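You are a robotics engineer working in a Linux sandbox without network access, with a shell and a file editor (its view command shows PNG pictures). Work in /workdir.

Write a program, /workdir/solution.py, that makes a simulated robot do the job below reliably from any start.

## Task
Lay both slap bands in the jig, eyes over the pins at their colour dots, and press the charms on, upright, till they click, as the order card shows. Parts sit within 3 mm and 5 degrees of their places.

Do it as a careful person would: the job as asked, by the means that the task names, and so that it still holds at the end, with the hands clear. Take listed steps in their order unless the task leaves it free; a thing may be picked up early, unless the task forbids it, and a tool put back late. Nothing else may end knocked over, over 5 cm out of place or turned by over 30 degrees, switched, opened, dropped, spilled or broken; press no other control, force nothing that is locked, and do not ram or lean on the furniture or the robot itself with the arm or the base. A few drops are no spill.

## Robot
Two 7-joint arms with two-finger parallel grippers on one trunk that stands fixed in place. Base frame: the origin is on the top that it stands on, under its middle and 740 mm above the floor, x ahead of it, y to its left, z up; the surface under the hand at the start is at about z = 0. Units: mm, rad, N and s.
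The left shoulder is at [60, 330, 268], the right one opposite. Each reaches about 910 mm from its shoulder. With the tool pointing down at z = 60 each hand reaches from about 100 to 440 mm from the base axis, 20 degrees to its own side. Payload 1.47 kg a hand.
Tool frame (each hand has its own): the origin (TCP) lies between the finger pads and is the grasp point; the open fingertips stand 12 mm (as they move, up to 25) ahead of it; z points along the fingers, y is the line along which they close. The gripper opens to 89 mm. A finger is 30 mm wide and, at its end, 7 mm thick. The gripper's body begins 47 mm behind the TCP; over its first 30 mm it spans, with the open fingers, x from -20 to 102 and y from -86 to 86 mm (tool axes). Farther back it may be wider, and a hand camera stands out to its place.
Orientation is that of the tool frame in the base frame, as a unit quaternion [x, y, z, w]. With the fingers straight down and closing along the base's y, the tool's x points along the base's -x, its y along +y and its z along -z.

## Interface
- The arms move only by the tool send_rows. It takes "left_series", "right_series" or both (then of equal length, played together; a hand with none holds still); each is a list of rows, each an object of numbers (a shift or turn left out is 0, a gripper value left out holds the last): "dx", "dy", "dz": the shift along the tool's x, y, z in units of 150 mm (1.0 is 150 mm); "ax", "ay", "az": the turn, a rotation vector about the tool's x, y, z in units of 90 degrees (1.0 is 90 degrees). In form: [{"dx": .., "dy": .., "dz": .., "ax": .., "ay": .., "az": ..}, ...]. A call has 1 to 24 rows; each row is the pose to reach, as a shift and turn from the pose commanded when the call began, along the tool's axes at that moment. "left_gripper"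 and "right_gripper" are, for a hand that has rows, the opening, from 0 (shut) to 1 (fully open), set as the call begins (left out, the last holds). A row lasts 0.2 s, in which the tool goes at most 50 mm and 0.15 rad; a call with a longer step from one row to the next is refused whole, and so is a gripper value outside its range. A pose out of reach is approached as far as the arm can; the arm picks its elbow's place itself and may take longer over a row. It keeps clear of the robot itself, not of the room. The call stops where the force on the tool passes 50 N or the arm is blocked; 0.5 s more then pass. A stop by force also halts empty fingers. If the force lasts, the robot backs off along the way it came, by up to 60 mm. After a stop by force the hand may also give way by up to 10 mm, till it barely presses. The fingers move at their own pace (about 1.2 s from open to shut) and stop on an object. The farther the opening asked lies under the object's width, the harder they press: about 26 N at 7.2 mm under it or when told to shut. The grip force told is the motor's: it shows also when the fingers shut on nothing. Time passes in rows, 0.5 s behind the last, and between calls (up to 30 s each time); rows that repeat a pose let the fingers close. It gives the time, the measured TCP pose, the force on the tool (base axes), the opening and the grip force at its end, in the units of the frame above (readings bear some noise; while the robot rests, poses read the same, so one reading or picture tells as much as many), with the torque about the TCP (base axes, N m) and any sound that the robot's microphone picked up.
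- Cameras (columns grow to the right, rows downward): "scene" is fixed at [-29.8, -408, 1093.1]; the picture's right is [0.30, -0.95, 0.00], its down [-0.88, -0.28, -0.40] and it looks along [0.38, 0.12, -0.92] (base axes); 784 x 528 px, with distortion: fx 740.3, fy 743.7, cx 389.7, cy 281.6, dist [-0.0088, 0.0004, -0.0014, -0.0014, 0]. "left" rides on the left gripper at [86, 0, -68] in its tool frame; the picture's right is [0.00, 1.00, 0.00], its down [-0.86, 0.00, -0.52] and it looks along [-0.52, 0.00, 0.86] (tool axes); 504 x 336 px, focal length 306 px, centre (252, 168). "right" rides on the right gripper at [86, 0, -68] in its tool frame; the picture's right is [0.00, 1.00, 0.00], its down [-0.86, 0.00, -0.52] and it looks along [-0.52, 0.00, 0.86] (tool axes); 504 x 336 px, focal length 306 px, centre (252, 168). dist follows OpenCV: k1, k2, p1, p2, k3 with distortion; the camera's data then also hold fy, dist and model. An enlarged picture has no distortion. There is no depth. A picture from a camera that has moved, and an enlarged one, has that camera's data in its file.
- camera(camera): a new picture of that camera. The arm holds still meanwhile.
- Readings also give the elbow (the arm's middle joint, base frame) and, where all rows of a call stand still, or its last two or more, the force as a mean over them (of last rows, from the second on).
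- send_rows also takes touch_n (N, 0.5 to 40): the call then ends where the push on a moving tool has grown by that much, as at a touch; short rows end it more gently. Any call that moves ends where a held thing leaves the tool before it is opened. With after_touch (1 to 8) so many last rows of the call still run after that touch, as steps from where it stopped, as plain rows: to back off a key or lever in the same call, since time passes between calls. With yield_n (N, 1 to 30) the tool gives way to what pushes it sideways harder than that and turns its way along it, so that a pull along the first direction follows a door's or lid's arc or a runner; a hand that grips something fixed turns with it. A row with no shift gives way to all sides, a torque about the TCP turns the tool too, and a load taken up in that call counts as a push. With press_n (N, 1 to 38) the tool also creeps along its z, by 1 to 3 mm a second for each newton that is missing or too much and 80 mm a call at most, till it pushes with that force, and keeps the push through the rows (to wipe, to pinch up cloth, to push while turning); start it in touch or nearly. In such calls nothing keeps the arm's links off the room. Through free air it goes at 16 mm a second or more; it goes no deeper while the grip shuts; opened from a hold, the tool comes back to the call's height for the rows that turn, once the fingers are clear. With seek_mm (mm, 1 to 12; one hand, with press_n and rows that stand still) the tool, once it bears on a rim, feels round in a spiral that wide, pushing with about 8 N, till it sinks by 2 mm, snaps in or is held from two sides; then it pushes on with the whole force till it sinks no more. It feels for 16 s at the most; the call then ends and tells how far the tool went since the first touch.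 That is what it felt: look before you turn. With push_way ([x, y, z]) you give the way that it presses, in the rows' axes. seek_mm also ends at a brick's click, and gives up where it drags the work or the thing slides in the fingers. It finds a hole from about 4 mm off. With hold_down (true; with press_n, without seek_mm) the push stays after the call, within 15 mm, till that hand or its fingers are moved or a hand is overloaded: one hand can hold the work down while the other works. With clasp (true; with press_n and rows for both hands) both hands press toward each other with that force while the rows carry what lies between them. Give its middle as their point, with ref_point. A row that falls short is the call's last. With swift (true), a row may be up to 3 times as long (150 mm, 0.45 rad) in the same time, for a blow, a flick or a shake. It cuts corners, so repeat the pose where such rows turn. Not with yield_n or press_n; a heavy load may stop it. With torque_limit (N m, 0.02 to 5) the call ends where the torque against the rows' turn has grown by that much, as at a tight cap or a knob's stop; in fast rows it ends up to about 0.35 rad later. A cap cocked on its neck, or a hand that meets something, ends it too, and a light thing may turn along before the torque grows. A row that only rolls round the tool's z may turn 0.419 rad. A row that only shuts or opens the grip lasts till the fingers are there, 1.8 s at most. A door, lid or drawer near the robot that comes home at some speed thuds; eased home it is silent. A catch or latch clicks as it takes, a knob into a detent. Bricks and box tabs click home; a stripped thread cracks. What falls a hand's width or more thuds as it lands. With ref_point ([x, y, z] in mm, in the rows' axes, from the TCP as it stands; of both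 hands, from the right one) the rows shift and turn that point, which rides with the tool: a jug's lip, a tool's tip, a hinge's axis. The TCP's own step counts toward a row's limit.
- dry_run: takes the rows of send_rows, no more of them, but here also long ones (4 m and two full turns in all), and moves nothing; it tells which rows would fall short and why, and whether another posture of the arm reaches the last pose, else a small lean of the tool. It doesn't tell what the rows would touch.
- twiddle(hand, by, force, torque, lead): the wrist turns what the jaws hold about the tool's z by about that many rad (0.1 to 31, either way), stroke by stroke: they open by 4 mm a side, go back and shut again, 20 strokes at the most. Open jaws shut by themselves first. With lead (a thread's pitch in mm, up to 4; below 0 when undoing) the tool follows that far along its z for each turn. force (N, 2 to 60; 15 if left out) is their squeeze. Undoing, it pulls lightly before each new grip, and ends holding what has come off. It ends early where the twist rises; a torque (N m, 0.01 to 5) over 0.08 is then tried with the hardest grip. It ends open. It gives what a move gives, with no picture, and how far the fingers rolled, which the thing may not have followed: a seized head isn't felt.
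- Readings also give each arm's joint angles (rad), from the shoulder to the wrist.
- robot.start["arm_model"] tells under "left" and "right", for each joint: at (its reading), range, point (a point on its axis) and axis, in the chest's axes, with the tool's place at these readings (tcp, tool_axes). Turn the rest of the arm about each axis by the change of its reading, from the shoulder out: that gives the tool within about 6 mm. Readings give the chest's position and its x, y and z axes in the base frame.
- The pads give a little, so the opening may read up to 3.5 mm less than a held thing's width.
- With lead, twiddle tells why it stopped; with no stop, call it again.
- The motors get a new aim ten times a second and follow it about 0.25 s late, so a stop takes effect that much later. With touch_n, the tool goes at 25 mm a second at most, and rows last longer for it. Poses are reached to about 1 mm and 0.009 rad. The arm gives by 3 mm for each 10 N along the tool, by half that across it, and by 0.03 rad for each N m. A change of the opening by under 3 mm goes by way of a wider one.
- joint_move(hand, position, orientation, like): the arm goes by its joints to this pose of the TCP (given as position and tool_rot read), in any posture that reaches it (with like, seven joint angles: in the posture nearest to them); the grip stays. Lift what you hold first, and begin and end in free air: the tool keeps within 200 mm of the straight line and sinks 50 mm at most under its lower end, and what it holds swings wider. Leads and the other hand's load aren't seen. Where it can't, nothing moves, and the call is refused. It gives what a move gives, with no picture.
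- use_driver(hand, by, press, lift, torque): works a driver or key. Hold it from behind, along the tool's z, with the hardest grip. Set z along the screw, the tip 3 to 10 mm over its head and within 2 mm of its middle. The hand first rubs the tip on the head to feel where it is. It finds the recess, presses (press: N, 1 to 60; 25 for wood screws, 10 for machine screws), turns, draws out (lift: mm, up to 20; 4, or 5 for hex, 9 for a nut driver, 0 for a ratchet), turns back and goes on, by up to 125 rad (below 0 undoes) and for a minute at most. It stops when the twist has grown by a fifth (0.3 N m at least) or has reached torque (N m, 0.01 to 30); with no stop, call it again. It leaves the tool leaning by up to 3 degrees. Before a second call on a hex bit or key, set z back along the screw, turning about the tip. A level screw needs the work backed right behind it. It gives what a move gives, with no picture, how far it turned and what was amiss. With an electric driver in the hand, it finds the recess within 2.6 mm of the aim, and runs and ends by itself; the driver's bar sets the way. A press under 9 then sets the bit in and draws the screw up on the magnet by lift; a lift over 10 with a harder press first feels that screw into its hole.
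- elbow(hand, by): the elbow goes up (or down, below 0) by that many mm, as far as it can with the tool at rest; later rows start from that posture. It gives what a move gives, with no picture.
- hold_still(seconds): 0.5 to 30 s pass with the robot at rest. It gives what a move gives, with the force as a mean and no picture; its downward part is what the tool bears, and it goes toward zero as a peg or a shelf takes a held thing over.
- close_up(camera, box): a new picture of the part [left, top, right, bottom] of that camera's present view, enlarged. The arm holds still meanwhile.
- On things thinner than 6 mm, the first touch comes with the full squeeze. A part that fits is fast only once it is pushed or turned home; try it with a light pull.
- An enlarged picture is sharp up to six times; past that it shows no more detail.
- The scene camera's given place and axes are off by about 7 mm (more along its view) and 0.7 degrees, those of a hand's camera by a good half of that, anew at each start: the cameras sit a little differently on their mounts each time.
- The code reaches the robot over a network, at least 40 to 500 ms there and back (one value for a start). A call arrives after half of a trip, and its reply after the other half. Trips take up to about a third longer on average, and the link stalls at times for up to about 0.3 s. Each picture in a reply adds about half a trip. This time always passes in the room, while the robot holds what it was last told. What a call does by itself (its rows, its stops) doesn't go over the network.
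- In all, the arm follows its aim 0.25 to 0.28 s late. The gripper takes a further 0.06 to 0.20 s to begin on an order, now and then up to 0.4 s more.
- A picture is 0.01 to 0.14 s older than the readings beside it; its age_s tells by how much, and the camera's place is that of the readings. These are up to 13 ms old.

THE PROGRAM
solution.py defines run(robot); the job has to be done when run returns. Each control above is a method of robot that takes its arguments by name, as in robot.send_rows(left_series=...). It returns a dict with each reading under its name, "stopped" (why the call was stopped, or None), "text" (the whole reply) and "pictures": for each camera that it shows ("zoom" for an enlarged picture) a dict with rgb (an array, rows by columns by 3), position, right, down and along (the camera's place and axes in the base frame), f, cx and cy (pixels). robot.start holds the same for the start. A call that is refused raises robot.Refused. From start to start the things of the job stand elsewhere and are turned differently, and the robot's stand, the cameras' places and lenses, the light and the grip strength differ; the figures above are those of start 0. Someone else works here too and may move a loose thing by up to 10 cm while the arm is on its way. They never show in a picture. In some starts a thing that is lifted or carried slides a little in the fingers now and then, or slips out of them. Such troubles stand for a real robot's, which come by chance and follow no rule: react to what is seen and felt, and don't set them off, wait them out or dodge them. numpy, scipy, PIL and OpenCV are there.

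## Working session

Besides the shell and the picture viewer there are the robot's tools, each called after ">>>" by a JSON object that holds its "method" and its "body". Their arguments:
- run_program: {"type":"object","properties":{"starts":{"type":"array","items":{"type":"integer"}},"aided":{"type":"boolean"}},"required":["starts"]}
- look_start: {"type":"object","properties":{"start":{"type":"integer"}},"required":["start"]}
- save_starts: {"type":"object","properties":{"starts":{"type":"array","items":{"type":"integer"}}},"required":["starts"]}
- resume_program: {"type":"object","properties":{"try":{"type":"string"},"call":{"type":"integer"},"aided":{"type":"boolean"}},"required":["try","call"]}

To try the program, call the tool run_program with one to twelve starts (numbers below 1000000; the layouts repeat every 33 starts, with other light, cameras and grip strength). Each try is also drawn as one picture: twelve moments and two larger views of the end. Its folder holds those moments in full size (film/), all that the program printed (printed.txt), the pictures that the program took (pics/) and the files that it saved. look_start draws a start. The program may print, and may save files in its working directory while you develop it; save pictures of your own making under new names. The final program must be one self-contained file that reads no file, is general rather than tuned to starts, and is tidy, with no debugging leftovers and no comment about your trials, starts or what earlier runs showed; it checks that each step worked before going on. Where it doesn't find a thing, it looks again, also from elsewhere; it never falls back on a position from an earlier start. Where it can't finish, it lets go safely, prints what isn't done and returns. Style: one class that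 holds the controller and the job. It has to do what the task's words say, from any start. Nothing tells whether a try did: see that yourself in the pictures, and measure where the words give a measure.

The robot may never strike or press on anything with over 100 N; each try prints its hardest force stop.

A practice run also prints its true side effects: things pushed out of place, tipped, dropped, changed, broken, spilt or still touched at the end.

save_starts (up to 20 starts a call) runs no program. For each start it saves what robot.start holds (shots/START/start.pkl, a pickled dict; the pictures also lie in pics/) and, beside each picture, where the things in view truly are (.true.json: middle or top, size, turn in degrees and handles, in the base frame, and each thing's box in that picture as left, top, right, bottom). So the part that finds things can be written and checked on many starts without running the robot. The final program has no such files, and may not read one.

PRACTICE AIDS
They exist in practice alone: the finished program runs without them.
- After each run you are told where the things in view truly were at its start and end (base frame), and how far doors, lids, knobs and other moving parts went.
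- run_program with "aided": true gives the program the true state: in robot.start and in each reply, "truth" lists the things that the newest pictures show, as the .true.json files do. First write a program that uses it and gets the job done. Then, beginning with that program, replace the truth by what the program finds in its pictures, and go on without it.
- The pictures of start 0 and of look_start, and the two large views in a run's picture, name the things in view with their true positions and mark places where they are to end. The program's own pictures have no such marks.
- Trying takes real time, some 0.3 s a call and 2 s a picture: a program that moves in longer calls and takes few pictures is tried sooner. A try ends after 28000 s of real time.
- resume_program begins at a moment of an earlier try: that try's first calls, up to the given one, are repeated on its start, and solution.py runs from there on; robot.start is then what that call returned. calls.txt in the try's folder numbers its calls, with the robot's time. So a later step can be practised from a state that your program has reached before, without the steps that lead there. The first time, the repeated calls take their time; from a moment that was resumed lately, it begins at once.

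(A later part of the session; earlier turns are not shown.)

View /workdir/runs/037_start271/film.png

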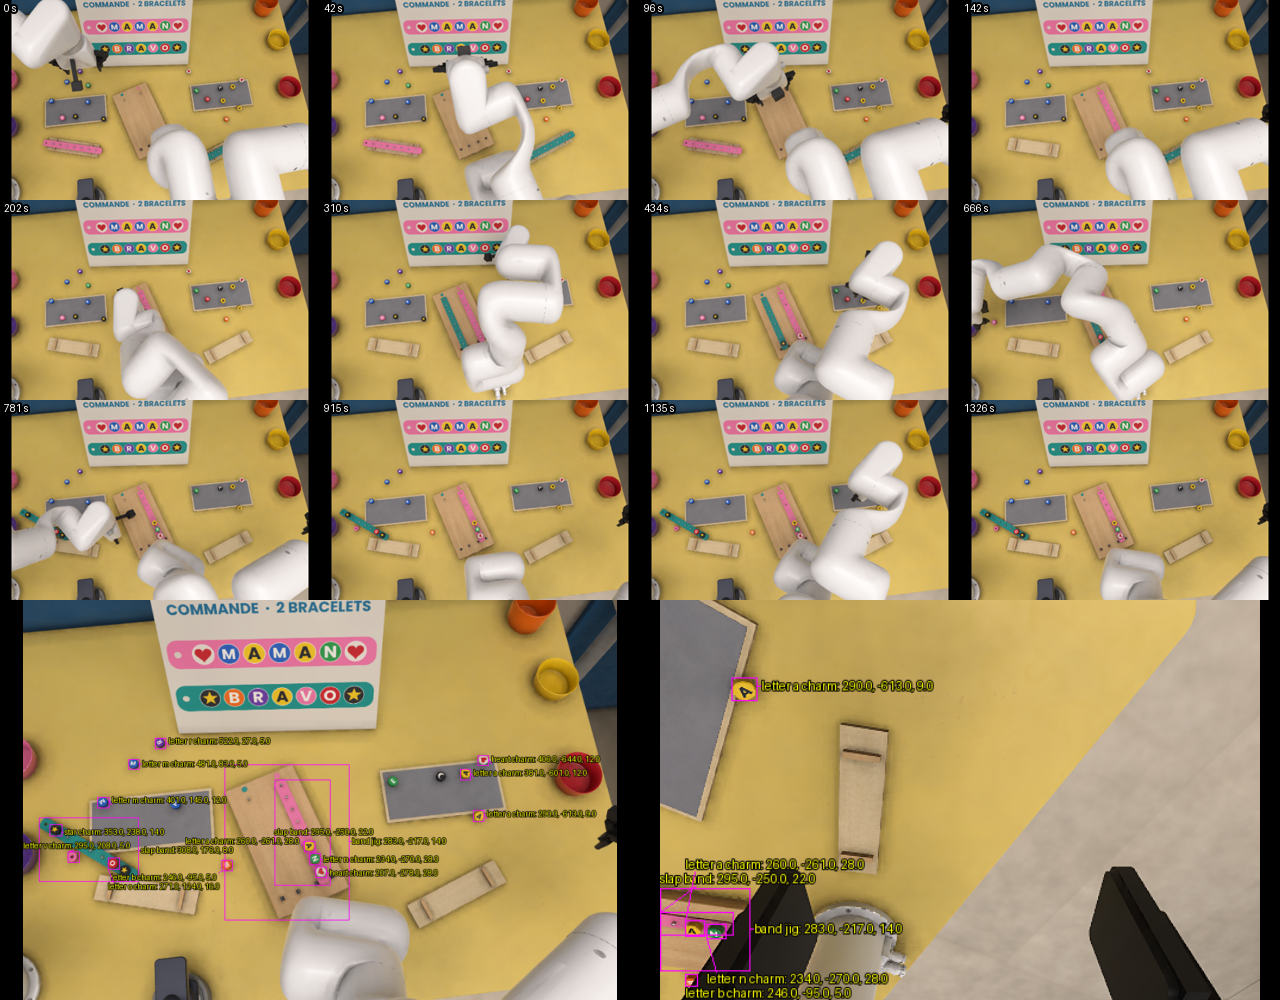

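```bash
cd /workdir; sed -n '570,706p' runs/037_start271/log.txt | grep -v "pic s\|settle\|^   refit" | cut -c1-210
```

```text
#479 t667.7 bring_charm/take R3 [321.9, 218.2, 42.4] F[0.4, -0.7, 0.7] w31.7 {'gripper': 0.36} 
#480 t670.0 bring_charm/take R6 [321.9, 216.5, 28.8] F[-0.1, -0.6, -0.6] w31.7 {'touch_n': 5.0} 
#481 t672.1 take/grip R1 [322.2, 216.6, 29.7] F[0.0, -0.2, -0.2] w19.3 {'gripper': 0.13} 
#483 t675.2 bring_charm/_seat R10 [308.9, 152.6, 89.7] F[-0.7, -0.5, 0.3] w19.3  
#484 t676.6 _seat/grip R1 [308.7, 152.2, 90.1] F[-0.7, 0.3, 0.5] w31.6 {'gripper': 0.36} 
Setback: HOOK drop
#485 t677.8 recover/rise R2 [307.0, 151.7, 100.9] F[-0.1, 0.5, -0.2] w31.6  
#487 t680.1 search/look_down_on R6 [308.8, 139.0, 257.4] F[0.6, -0.7, 0.4] w88.2 {'gripper': 1.0} 
   FALLEN 1 [295.1 207.8   9.5] tilt180 facing160 marks 0.00 -0.317
   plan_charm d5 right p0 cost0.2 slot8 248.2 -551.0 28.8 y-24.39 t0.0 > 317.7 -166.9 51.4 y-177.43 t0.0 cpu0.0
#492 t686.3 travel/take_posture R16 [294.6, -496.1, 219.8] F[-0.9, -0.1, 0.5] w88.2  
#493 t690.2 JOINT hover/travel/take_posture right like[-0.6, -0.3, -0.0, 2.4, 0.0, 0.9, -0.4] got[-0.6, -0.6, -0.0, 2.6, -0.0, 1.2, -0.4] 
#495 t692.3 hover/travel R5 [247.0, -551.1, 100.2] F[0.0, 0.9, 0.8] w31.5 {'gripper': 0.36} 
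#496 pic bring_charm/measure_charm right [163, 98, 331, 210]
   charm 5 249.3 -552.4 10.6 y-9.25 t0.0 s0.993 k1.048 [0.02 0.01]
   plan_charm d5 right p0 cost0.2 slot8 249.0 -552.3 28.4 y-24.25 t0.0 > 317.7 -166.9 51.4 y-177.43 t0.0 cpu0.0
#497 t694.2 bring_charm/take R3 [249.7, -552.2, 41.1] F[0.3, 0.4, -0.2] w31.5 {'gripper': 0.36} 
#498 t696.2 bring_charm/take R6 [249.9, -552.7, 30.2] F[0.3, 1.2, 0.1] w31.5 {'touch_n': 5.0} 
#499 t697.4 bring_charm/take R2 [249.9, -552.5, 28.9] F[0.6, -0.1, 0.3] w31.5 {'touch_n': 5.0} 
#500 t699.5 take/grip R1 [249.9, -552.5, 28.9] F[-0.4, -0.3, -0.7] w20.1 {'gripper': 0.13} 
#502 t703.1 bring_charm/_seat R12 [307.0, -228.9, 97.3] F[0.0, 0.0, -1.0] w20.1  
#503 t704.4 _seat/grip R1 [307.2, -228.8, 97.4] F[-0.1, -0.4, 0.5] w32.0 {'gripper': 0.36} 
Setback: HOOK drop
#505 t706.5 search/look_down_on R5 [300.0, -218.7, 260.6] F[0.8, -0.4, -0.5] w88.4 {'gripper': 1.0} 
   charm 5 330.5 -174.3 39.2 y40.59 t0.0 s0.994 k1.029 [-0.07 -0.06]
   charm 4 344.6 -157.0 31.0 y53.52 t0.0 s0.992 k1.059 [0.06 0.03]
   charm 4 183.2 -208.6 33.1 y53.52 t0.0 s0.992 k1.028 [ 0.02 -0.04]
   charm 8 210.2 -200.2 33.3 y-160.30 t0.0 s0.992 k1.051 [ 0.09 -0.13]
   charm 5 330.5 -174.7 40.6 y40.55 t0.0 s0.993 k1.024 [-0.07 -0.11]
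   plan_charm d5 right p0 cost12.7 RELAY 323.4 -172.1 51.4 y-2.71 t0.0 > 346.7 211.8 28.4 y62.11 t0.0 cpu0.1
#513 t714.6 hover/travel R10 [323.7, -170.7, 100.0] F[0.5, -0.2, 0.0] w32.3 {'gripper': 0.36} 
#514 pic bring_charm/measure_charm right [166, 108, 334, 220]
   charm 5 331.9 -172.8 36.0 y40.73 t0.0 s0.993 k1.034 [-0.03 -0.07]
   plan_charm d5 right p0 cost13.7 RELAY 323.2 -172.8 51.4 y0.00 t0.0 > 346.7 211.8 28.3 y62.11 t0.0 cpu0.1
#515 t716.7 bring_charm/take R3 [321.8, -172.7, 64.4] F[-0.2, 0.6, -0.4] w32.3 {'gripper': 0.36} 
#516 t718.4 bring_charm/take R6 [322.8, -172.5, 57.7] F[-0.4, -0.8, 1.7] w32.3 {'touch_n': 5.0} ["stopped in row 4 (right hand): the force on the tool changed by as much as was asked; the commanded pose now lie
#517 t719.4 take/grip R1 [321.7, -172.2, 57.8] F[-0.4, -0.4, -1.0] w32.3 {'gripper': 0.36} 
Setback: the fingers came down on something
#518 t720.6 recover/rise R2 [323.2, -172.9, 100.1] F[0.0, -0.3, 1.0] w32.3  
#520 t723.1 search/look_down_on R7 [320.0, -177.5, 259.9] F[0.3, -0.2, 0.0] w88.7 {'gripper': 1.0} 
   charm 4 343.3 -158.2 29.6 y53.59 t0.0 s0.990 k1.074 [ 0.37 -0.18]
   charm 5 330.2 -172.2 35.7 y40.76 t0.0 s0.989 k1.041 [-0.05 -0.04]
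   charm 4 342.9 -158.8 29.5 y125.34 t15.8 s0.990 k1.091 [ 0.27 -0.9 ]
   plan_charm d5 right p0 cost16.7 RELAY 323.2 -175.2 51.4 y24.07 t0.0 > 346.6 211.8 28.8 y62.11 t0.0 cpu0.1
#529 t730.3 hover/travel R5 [323.2, -174.7, 98.6] F[-0.1, 0.6, 0.0] w32.0 {'gripper': 0.36} 
#530 pic bring_charm/measure_charm right [165, 109, 333, 221]
   charm 5 331.4 -172.2 35.4 y40.72 t0.0 s0.992 k1.038 [-0.02 -0.07]
   plan_charm d5 right p0 cost21.7 RELAY 324.1 -176.3 51.4 y30.00 t0.0 > 346.7 211.8 28.3 y62.11 t0.0 cpu0.1
#531 t732.4 bring_charm/take R3 [323.7, -177.6, 64.0] F[-0.1, -0.9, 0.5] w32.0 {'gripper': 0.36} 
#532 t734.6 bring_charm/take R6 [322.8, -176.4, 50.9] F[0.8, 0.2, -0.5] w32.0 {'touch_n': 5.0} 
#533 t737.5 take/grip R1 [322.5, -175.5, 51.7] F[-2.9, 3.1, 1.1] w20.1 {'gripper': 0.13} 
#535 t741.3 set_down/travel R14 [349.1, 210.0, 48.7] F[-0.1, 0.0, -0.7] w20.1  
#536 t743.6 bring_charm/set_down R9 [345.6, 211.7, 36.0] F[0.2, 1.4, 0.7] w19.5 {'touch_n': 3.0} ["stopped in row 8 (right hand): the force on the tool changed by as much as was asked; the commanded pose now li
#537 t745.0 let_go/grip R1 [345.7, 211.3, 35.7] F[-1.0, -0.7, 0.5] w32.0 {'gripper': 0.36} 
#538 t746.6 set_down/let_go R4 [345.9, 212.5, 56.3] F[0.4, 0.2, 0.2] w32.0  
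   plan_charm d5 left p0 cost0.0 slot8 349.2 218.7 28.4 y-107.20 t0.0 > 317.7 -166.9 51.4 y17.57 t0.0 cpu0.0
#540 t752.5 use/park R20 [291.2, -510.7, 236.9] F[-0.2, 0.7, -0.2] w32.0  
#541 t754.9 use/park R8 [109.1, -719.0, 298.0] F[-0.3, 0.3, 0.0] w32.0  
#543 t760.0 hover/travel L20 [346.0, 242.7, 114.6] F[-0.8, 0.1, -0.2] w32.3 {'gripper': 0.36} 
#544 t761.2 hover/travel L2 [349.2, 219.2, 102.5] F[0.2, -0.6, 0.2] w32.3 {'gripper': 0.36} 
#545 pic bring_charm/measure_charm left [164, 94, 332, 206]
   charm 5 348.5 217.6 23.2 y71.55 t0.0 s0.991 k1.029 [-0.23 -0.02]
   plan_charm d5 left p0 cost0.0 slot8 348.5 217.6 41.6 y-108.45 t0.0 > 317.7 -166.9 51.4 y17.57 t0.0 cpu0.0
#546 t763.3 bring_charm/take L3 [347.9, 216.6, 55.5] F[0.9, 0.4, -0.1] w32.3 {'gripper': 0.36} 
#547 t765.2 bring_charm/take L6 [349.0, 217.9, 41.3] F[-0.1, -0.6, 0.6] w32.3 {'touch_n': 5.0} 
#548 t767.4 take/grip L1 [348.8, 217.8, 41.1] F[-0.4, 0.1, 0.4] w19.9 {'gripper': 0.13} 
#550 t772.2 seat_charm/travel L19 [318.0, -167.9, 98.1] F[0.1, 0.5, -0.4] w19.9  
   fit find_stud BAND 272.9 -181.7 23.0 y-162.66 t0.0 d[-0.8  0.5 -0. ] s0.16 [0.0, 0.6, 0.0, 0.0, 0.0, 0.0, 0.0, 0.0, 0.0]
Setback: the band is not seen in its place
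#554 t776.9 set_down/travel L14 [247.2, -92.7, 49.6] F[-0.6, 0.6, -0.3] w19.6  
#555 t779.6 put_aside/set_down L9 [247.5, -93.6, 31.3] F[-0.1, 0.4, 0.4] w19.6 {'touch_n': 3.0} ["stopped in row 9 (left hand): the force on the tool changed by as much as was asked; the commanded pose now lies
#556 t781.0 let_go/grip L1 [246.8, -92.3, 31.3] F[-1.1, -0.2, 0.0] w31.5 {'gripper': 0.36} 
#557 t782.6 set_down/let_go L4 [247.2, -93.1, 52.3] F[0.5, 0.5, -0.5] w31.5  
#558 t784.0 recover/rise L3 [245.7, -93.1, 100.9] F[0.8, 0.1, 0.8] w31.5  
#560 t785.9 check_band/look_down_on L4 [273.0, -184.3, 154.2] F[-0.2, -0.1, 0.5] w88.7 {'gripper': 1.0} 
#561 pic check_band/look_down_on left [0, 0, 504, 336]
   fit follow_jig JIG 283.3 -216.8 20.7 y-162.16 t0.0 d[-0.1  1.2  0.7] s0.82 [0.7, 0.7, 0.9, 0.0, 0.8, 0.8, 1.0]
   fit check_band BAND 272.6 -182.2 23.4 y-162.04 t0.0 d[-0.4 -0.3  0.4] s0.17 [0.0, 1.0, 0.0, 0.0, 0.0, 0.0, 0.0, 0.0, 0.0]
#563 t791.4 use/park L20 [198.7, 598.1, 261.2] F[-0.5, 0.0, -0.8] w88.7  
#564 t793.2 use/park L5 [109.6, 717.5, 300.3] F[0.5, 1.3, 1.1] w88.7  
#566 t798.4 check_band/look_down_on R20 [286.4, -204.2, 166.3] F[-0.7, -0.2, -0.2] w88.9 {'gripper': 1.0} 
#567 t799.6 check_band/look_down_on R2 [270.7, -179.4, 155.0] F[-0.3, -0.3, 0.7] w88.9 {'gripper': 1.0} 
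#568 pic check_band/look_down_on right [0, 0, 504, 336]
   fit follow_jig JIG 282.6 -216.4 20.2 y-162.64 t0.1 d[ 0.5 -0.7  0.2] s0.74 [0.5, 0.7, 1.0, 0.3, 0.6, 1.0, 0.8]
   fit check_band BAND 271.8 -181.6 23.3 y-162.72 t0.0 d[-0.  -0.4  0.3] s0.17 [0.0, 1.0, 0.0, 0.0, 0.0, 0.0, 0.0, 0.0, 0.0]
#569 pic check_band/measure_on_stud right [296, 94, 422, 178]
   measure_on_stud slot7 d4 askew22.21 off[0.9 0.1] clickedTrue cpu0.1
#570 pic check_band/measure_on_stud right [94, 93, 220, 177]
   measure_on_stud slot12 d8 askew-33.74 off[-0.2 -1.5] clickedTrue cpu0.1
#571 pic check_band/measure_on_stud right [53, 92, 179, 176]
   measure_on_stud slot13 d4 askew25.38 off[-1.5  0.3] clickedTrue cpu0.1
   check_band True cpu0.5
#573 t805.3 hover/travel R12 [343.5, -159.0, 99.3] F[-0.1, -0.8, -0.5] w31.9 {'gripper': 0.36} 
#574 pic fasten/find_stud right [0, 0, 504, 336]
   fit find_stud BAND 272.1 -181.8 23.0 y-162.56 t0.0 d[-0.3 -0.2 -0. ] s0.13 [0.0, 0.8, 0.0, 0.0, 0.0, 0.0, 0.0, 0.0, 0.0]
Setback: the band is not seen in its place
#576 t809.2 check_band/look_down_on R12 [274.1, -183.5, 157.0] F[-0.1, 0.0, 0.5] w88.8 {'gripper': 1.0} 
```

```bash
cd /workdir; grep -l "hardest" runs/0*/log.txt | head; sed -n '668,704p' runs/037_start271/log.txt | grep "refit" | cut -c1-120 | awk 'NR%3==1'; python3 - <<'EOF'
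import re,glob,numpy as np
rows=[]
for f in glob.glob('/workdir/runs/03[3-7]_*/log.txt'):
    if '037_start271' in f: continue
    buf=[]
    for l in open(f):
        m=re.match(r'   refit .* s([\d.]+) like(-?[\d.]+) \[(.*)\]',l)
        if m: buf.append((float(m[1]),float(m[2]),eval(m[3])))
        elif buf:
            b=max(buf,key=lambda r:r[0]+r[1]); rows.append((f[14:26],'stud' if 'measure_on_stud' in l else 'held',*b,l.strip()[:70])); buf=[]
print(len(rows))
for r in rows:
    if r[3]<0.75: print(r)
EOF
sed -n '/^def fit(/,/^def [a-eg-z]/p' src/b_vision.py
```

```text
runs/013_start3/log.txt
runs/037_start272/log.txt
   refit 343.2 -159.8 33.0 y69.21 t0.0 d[-1.   0.7 -0. ] s0.29 like0.00 [0.9, 0.0, 0.0]
   refit 343.6 -159.7 33.0 y75.58 t0.1 d[-0.5  0.7 -0. ] s0.31 like0.00 [0.9, 0.0, 0.0]
   refit 345.5 -160.7 33.0 y14.74 t0.0 d[ 0.6 -1.6  0. ] s0.31 like0.00 [0.9, 0.0, 0.0]
   refit 210.1 -199.4 33.0 y6.18 t0.0 d[-0.5  1.8 -0. ] s0.43 like0.14 [0.9, 0.8, 0.0, 0.0]
   refit 209.0 -200.7 33.0 y53.60 t0.1 d[-0.7  1.7  0. ] s0.42 like0.14 [0.8, 0.8, 0.0, 0.0]
   refit 183.6 -210.7 33.0 y68.10 t0.0 d[-1.3 -0.1  0. ] s0.33 like0.24 [0.9, 0.0, 0.1]
   refit 183.3 -211.6 33.0 y34.06 t0.0 d[-1.7 -1.5  0. ] s0.33 like0.23 [0.9, 0.0, 0.1]
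2308
('036_start257', 'held', 0.97, 0.74, (1.0, 0.9, 1.0), '#312 pic seat_charm/find_stud left [0, 0, 504, 336]')
('035_start238', 'held', 1.0, 0.64, (1.0, 1.0, 1.0, 1.0), '#622 pic seat_charm/find_stud right [0, 0, 504, 336]')
def fit(views, model, guess, spread, reaches=(6, 4, 2.5, 1.5, 1, 0.7), calibrate=False):
    """Fits a part's pose to its outlines in the views.

    spread tells how far the pose may lie from the guess (three shifts and three turns in the part's
    axes, the turns in degrees). With calibrate, the camera's seat on its mount is fitted too.
    The result holds the share of each outline that agrees with the pictures, and the points that do.
    """
    prior = np.r_[spread[:3], rad(spread[3:]), 0.5, [3.0, 3.0, 6.0] * calibrate, [0.01] * 3 * calibrate]
    weights = np.array([part.weight for part in model.parts])
    state = np.zeros(len(prior))

    def unpack(x):
        seat = frame(x[7:10], x[10:]) if calibrate else np.eye(4)
        return guess @ frame(x[:3], x[3:6]), seat

    def misses(x):
        pose, seat = unpack(x)
        result = []
        for e, eye in edges:
            seen = carry(inv(eye @ seat) @ pose, e.points)
            pixels = seen[:, :2] / seen[:, 2:] * e.view.f + e.view.centre
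            result.append(((pixels - e.found) * e.normals).sum(1) + x[6])
        return np.concatenate(result)

    for reach in reaches:
        pose, seat = unpack(state)
        edges = [(find_edges(Thing(**{**vars(v), 'eye': v.eye @ seat}), pose, model, reach), v.eye) for v in views]
        edges = [(e, eye) for e, eye in edges if e]
        if not edges:
            return Thing(pose=guess, seat=np.eye(4), agree=0 * weights, seen=0 * weights,
                         matched=np.empty((0, 3)), score=0.0)
        points, parts, scale, span, sharp = (np.concatenate([getattr(e, name) for e, _ in edges])
                                             for name in ('points', 'parts', 'scale', 'span', 'sharp'))
        trust = sharp * weights[parts] / (0.8 ** 2 + (0.15 * scale) ** 2)
        miss = misses(state)
        slopes = np.stack([misses(state + 1e-3 * step) - miss for step in np.diag(prior)], 1) * 1e3
        change = np.zeros(len(prior))
        for width in (0.8, 0.4, 0.25, 0.2):
            weight = trust / (1 + ((miss + slopes @ change) / (width * span)) ** 2)
            change = -np.linalg.solve(slopes.T * weight @ slopes + np.eye(len(prior)),
                                      slopes.T * weight @ miss + state / prior)
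        state = state + change * prior
    good = sharp & (np.abs(misses(state)) < 0.7 + 0.3 * scale)
    seen = np.bincount(parts, minlength=len(weights))
    agree = np.bincount(parts, good, len(weights)) / np.maximum(seen, 1)
    pose, seat = unpack(state)
    return Thing(pose=pose, seat=seat, agree=agree, seen=seen, matched=points[good],
                 score=float(np.average(agree, weights=np.minimum(seen, 12))))
```

```bash
cd /workdir; sed -n '826,870p;1058,1080p' runs/037_start266/log.txt | grep -v "pic s\|settle\|^   refit" | cut -c1-290
```

```text
#661 t737.8 right_charm/look_down_on R20 [139.5, -770.3, 114.9] F[0.7, 0.8, -0.8] w89.0 {'gripper': 1.0} 
#662 t739.0 right_charm/look_down_on R3 [137.4, -771.3, 115.6] F[-0.6, -0.3, 0.1] w89.0 {'gripper': 1.0} 
#663 pic right_charm/look_down_on right [0, 0, 504, 336]
#664 pic next_charm/right_charm right [170, 72, 338, 184]
   FALLEN 2 [ 146.6 -769.2    9.7] tilt90 facing-170 marks 1.01 -0.125
#666 t741.8 hover/travel R3 [142.3, -770.6, 99.6] F[-0.1, -0.3, -0.8] w31.6 {'gripper': 0.36} 
#667 t742.9 right_charm/take R3 [141.3, -769.9, 44.8] F[0.4, 0.0, 0.0] w31.6 {'gripper': 0.36} 
#668 t744.7 right_charm/take R6 [141.7, -770.7, 31.5] F[-0.1, 0.0, 0.3] w31.6 {'touch_n': 5.0} 
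#669 t746.6 take/grip R1 [141.7, -770.6, 31.3] F[-0.2, -0.8, -0.7] w19.5 {'gripper': 0.13} 
#670 dry travel/reachable ["right hand would fall short: row 14, 15, 16, 17, 18, 19 (row 14: the arm would meet the robot's body; short by 18.0 mm and 0.052 rad; no clear posture reaches the last pose from here; it does with the tool turned by [-0.105, 0.419, -0.279] rad about the base a"]
#671 dry travel/reachable ["right hand would fall short: row 11, 12, 13 (row 11: the arm would meet the robot's body; short by 13.0 mm and 0.035 rad; no clear posture reaches the last pose from here; it does with the tool turned by [-0.105, 0.419, -0.279] rad about the base axes)"]
#672 dry travel/reachable ["right hand would fall short: row 11, 12, 13 (row 11: the arm would meet the robot's body; short by 8.0 mm and 0.0 rad; no clear posture reaches the last pose from here; it does with the tool turned by [-0.105, 0.419, -0.279] rad about the base axes)"]
#674 t749.8 travel/take_posture R12 [297.1, -495.2, 220.3] F[-0.6, -0.6, -0.8] w19.5  
#675 t751.4 JOINT set_down/travel/take_posture right like[-0.6, -0.3, -0.0, 2.4, 0.0, 0.9, 2.6] got[-0.8, -0.6, 0.2, 2.6, 0.1, 1.2, 2.5] 
#676 dry travel/reachable ["right hand would fall short: row 14, 15, 16, 17, 18 (row 14: the arm would meet the robot's body; short by 9.0 mm and 0.052 rad; no clear posture reaches the last pose from here; it does with the tool turned by [-0.105, 0.419, -0.279] rad about the base axes)"]
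#677 dry travel/reachable ["right hand would fall short: row 16, 17, 18, 19, 20 (row 16: the arm would meet the robot's body; short by 7.0 mm and 0.035 rad; no clear posture reaches the last pose from here; it does with the tool turned by [-0.105, 0.419, -0.279] rad about the base axes)"]
#678 dry travel/reachable ["right hand would fall short: row 10, 11, 12 (row 10: the arm would meet the robot's body; short by 7.0 mm and 0.0 rad; no clear posture reaches the last pose from here; it does with the tool turned by [-0.105, 0.419, -0.279] rad about the base axes)"]
Setback: no way to the next pose
#680 t756.0 set_down/travel R19 [220.8, -591.0, 54.2] F[0.5, 0.0, 0.5] w19.5  
#681 t758.8 put_aside/set_down R9 [222.2, -590.7, 31.2] F[-0.1, -0.1, 0.0] w19.5 {'touch_n': 3.0} ["stopped in row 9 (right hand): the force on the tool changed by as much as was asked; the commanded pose now lies on the row's line, as far along as the tool got"]
#682 t759.9 let_go/grip R1 [222.2, -590.7, 31.1] F[-0.8, -0.1, -0.6] w31.9 {'gripper': 0.36} 
#683 t761.3 set_down/let_go R4 [222.4, -590.8, 51.3] F[0.8, -0.6, 0.6] w31.9  
#684 t762.5 recover/rise R3 [222.2, -590.4, 99.6] F[-0.2, 0.7, -0.3] w31.9  
#686 t764.3 search/look_down_on R5 [216.3, -579.4, 257.7] F[-1.0, 0.5, -0.9] w88.7 {'gripper': 1.0} 
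   FALLEN 1 [ 221.  -585.2    9.6] tilt89 facing121 marks 0.00 0.000
#692 t770.3 right_charm/look_down_on R20 [212.1, -580.6, 122.1] F[-0.2, 1.1, -0.7] w88.7 {'gripper': 1.0} 
#693 t771.2 right_charm/look_down_on R2 [212.5, -581.0, 115.7] F[0.1, -0.4, 0.0] w88.7 {'gripper': 1.0} 
#694 pic right_charm/look_down_on right [0, 0, 504, 336]
#695 pic next_charm/right_charm right [170, 71, 338, 183]
#697 t776.1 right_charm/look_down_on R20 [226.3, -593.1, 115.5] F[0.4, -0.1, 0.1] w88.7 {'gripper': 1.0} 
#698 pic right_charm/look_down_on right [0, 0, 504, 336]
#699 pic next_charm/right_charm right [170, 72, 338, 184]
   FALLEN 2 [ 220.8 -585.2    9.7] tilt90 facing-59 marks 0.91 0.016
#701 t778.2 hover/travel R3 [224.0, -588.7, 99.9] F[0.3, 0.6, 0.0] w31.6 {'gripper': 0.36} 
#702 t779.4 right_charm/take R3 [223.1, -590.7, 45.3] F[-0.9, -0.4, -0.7] w31.6 {'gripper': 0.36} 
#703 t781.2 right_charm/take R6 [223.9, -588.9, 31.1] F[-0.4, 0.3, 0.3] w31.6 {'touch_n': 5.0} 
#704 t783.1 take/grip R1 [223.9, -589.0, 31.1] F[-0.2, 0.3, -0.8] w19.6 {'gripper': 0.13} 
#706 t787.7 set_down/travel R20 [316.7, -179.1, 82.8] F[0.6, -0.2, -0.3] w19.6  
#707 t791.9 set_down/travel R20 [155.9, 176.2, 83.1] F[-0.5, -0.9, -0.1] w19.6  ['right hand out of reach, approached as far as the arm can: row 16 (row 16: joint 1 at its end (1 is at the shoulder); short by 12.0 mm and 0.052 rad)']
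Setback: the move ended early: out of reach
#708 dry travel/reachable ['right hand would fall short: row 10, 11, 12, 13, 14, 15, 16, 17, 18, 19, 20, 21 (row 10: joint 1 at its end (1 is at the shoulder); short by 0.0 mm and 0.105 rad; another posture of the arm reaches the last pose)']
#888 dry take_posture/reachable ["left hand would fall short: row 15, 16, 17, 18, 19, 20 (row 15: the arm would meet the robot's body; short by 30.0 mm and 0.419 rad; another posture of the arm reaches the last pose)"]
#890 t1079.7 travel/take_posture L20 [223.3, 186.8, 256.5] F[-0.9, -0.6, -0.4] w88.4  
#891 t1084.3 travel/take_posture L20 [320.8, 187.5, 256.8] F[0.3, 0.0, -0.3] w88.4  
#892 t1088.9 travel/take_posture L20 [359.3, 320.1, 240.4] F[0.7, 0.9, 0.2] w88.4  
#893 t1093.4 travel/take_posture L20 [339.4, 492.7, 220.9] F[0.5, -0.2, 0.0] w88.4  
#894 t1094.6 travel/take_posture L3 [296.0, 496.2, 220.0] F[-0.2, 0.1, 0.1] w88.4  
#895 t1100.9 JOINT hover/travel/take_posture left like[-1.2, -0.3, 0.5, 2.4, -3.0, -0.9, 2.3] got[-1.4, -0.1, 0.7, 2.2, -3.1, -1.1, 2.4] 
#896 dry travel/reachable ["left hand would fall short: row 5 (row 5: the arm would meet the robot's body; short by 9.0 mm and 0.035 rad; another posture of the arm reaches the last pose)"]
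#897 dry travel/reachable ["left hand would fall short: row 8 (row 8: the arm would meet the robot's body; short by 27.0 mm and 0.122 rad; another posture of the arm reaches the last pose)"]
#898 dry travel/reachable ["left hand would fall short: row 18 (row 18: the arm would meet the robot's body; short by 11.0 mm and 0.0 rad; another posture of the arm reaches the last pose)"]
Setback: no way to the next pose
   plan_charm d8 left p-1 cost1.6 RELAY 121.9 191.9 28.6 y-72.91 t0.0 > 246.0 88.0 28.5 y7.55 t0.0 cpu0.1
#899 dry travel/reachable ["left hand would fall short: row 4, 12 (row 4: the arm would meet the robot's body; short by 22.0 mm and 0.07 rad; another posture of the arm reaches the last pose)"]
#900 dry travel/reachable ["left hand would fall short: row 7, 14 (row 7: the arm would meet the robot's body; short by 33.0 mm and 0.105 rad; another posture of the arm reaches the last pose)"]
#901 dry travel/reachable ["left hand would fall short: row 15 (row 15: the arm would meet the robot's body; short by 9.0 mm and 0.0 rad; another posture of the arm reaches the last pose)"]
#903 t1102.4 travel/take_posture L2 [297.2, 496.3, 219.4] F[-0.4, 0.6, -0.8] w88.4  
#904 t1103.6 JOINT hover/travel/take_posture left like[-1.2, -0.3, 0.5, 2.4, -3.0, -0.9, 2.7] got[-1.5, -0.1, 0.8, 2.2, -3.0, -1.1, 2.8] 
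#905 dry travel/reachable ["left hand would fall short: row 16 (row 16: the arm would meet the robot's body; short by 11.0 mm and 0.0 rad; another posture of the arm reaches the last pose)"]
#906 dry travel/reachable ["left hand would fall short: row 9 (row 9: the arm would meet the robot's body; short by 21.0 mm and 0.087 rad; another posture of the arm reaches the last pose)"]
#907 dry travel/reachable ["left hand would fall short: row 18 (row 18: the arm would meet the robot's body; short by 19.0 mm and 0.0 rad; another posture of the arm reaches the last pose)"]
Setback: no way to the next pose
   plan_charm d8 left p1 cost2.7 RELAY 121.9 191.9 28.6 y-42.91 t0.0 > 246.0 140.0 28.5 y-45.61 t0.0 cpu0.1
#909 t1105.0 travel/take_posture L2 [296.9, 496.0, 220.1] F[-0.8, -0.2, 0.8] w88.4  
```

```bash
cd /workdir; ls; ls src dev; cat dev/build.sh; wc -l src/*.py; cat /tmp/ed.py; diff -r src src_v11 && echo same
```

```text
dev
pics
plot_layouts.py
runs
shots
solution.py
src
src_v1
src_v10
src_v11
src_v2
src_v3
src_v4
src_v5
src_v5b
src_v6
src_v7
src_v8
src_v9
start0
v
dev:
an.py
base.py
build.sh
collect10.py
collect_c.py
collect_o.py
designs.pkl
designs_of.py
exp_flip.py
geo.py
geo9.pkl
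lib.py
m0.py
mock0.py
mont.py
rect.py
replay.py
seats.pkl
showshots.py
t_cal.py
t_card0.py
t_card1.py
t_charm.py
t_dbg.py
t_fin.py
t_fin2.py
t_plan.py
t_post.py
t_reach.py
t_sur.py
tail.py
truth.py
x_drop.py
x_foot.py
x_kin.py
x_kin2.py
x_phys.py
x_tip.py
x_twist.py

src:
a_head.py
b_vision.py
c_survey.py
d_card.py
e_charm.py
f_ctrl.py
g_find.py
h_job.py
#!/bin/bash
cd /workdir; cat src/[a-h]_*.py > solution.py
[ "$1" = final ] || cat dev/tail.py >> solution.py
python3 -c "import ast;ast.parse(open('solution.py').read())" && wc -l solution.py
   145 src/a_head.py
   167 src/b_vision.py
   127 src/c_survey.py
   123 src/d_card.py
   200 src/e_charm.py
   353 src/f_ctrl.py
   251 src/g_find.py
   646 src/h_job.py
  2012 total
def sub(f,a,b,n=1):
    f='/workdir/src/'+f;s=open(f).read(); assert s.count(a)==n,(f,a,s.count(a)); open(f,'w').write(s.replace(a,b))
def between(f,a,b,new):
    f='/workdir/src/'+f;s=open(f).read(); assert s.count(a)==1,(f,a,s.count(a));i=s.index(a);j=s.index(b,i+1) if b else len(s);open(f,'w').write(s[:i]+new+s[j:])
same
```

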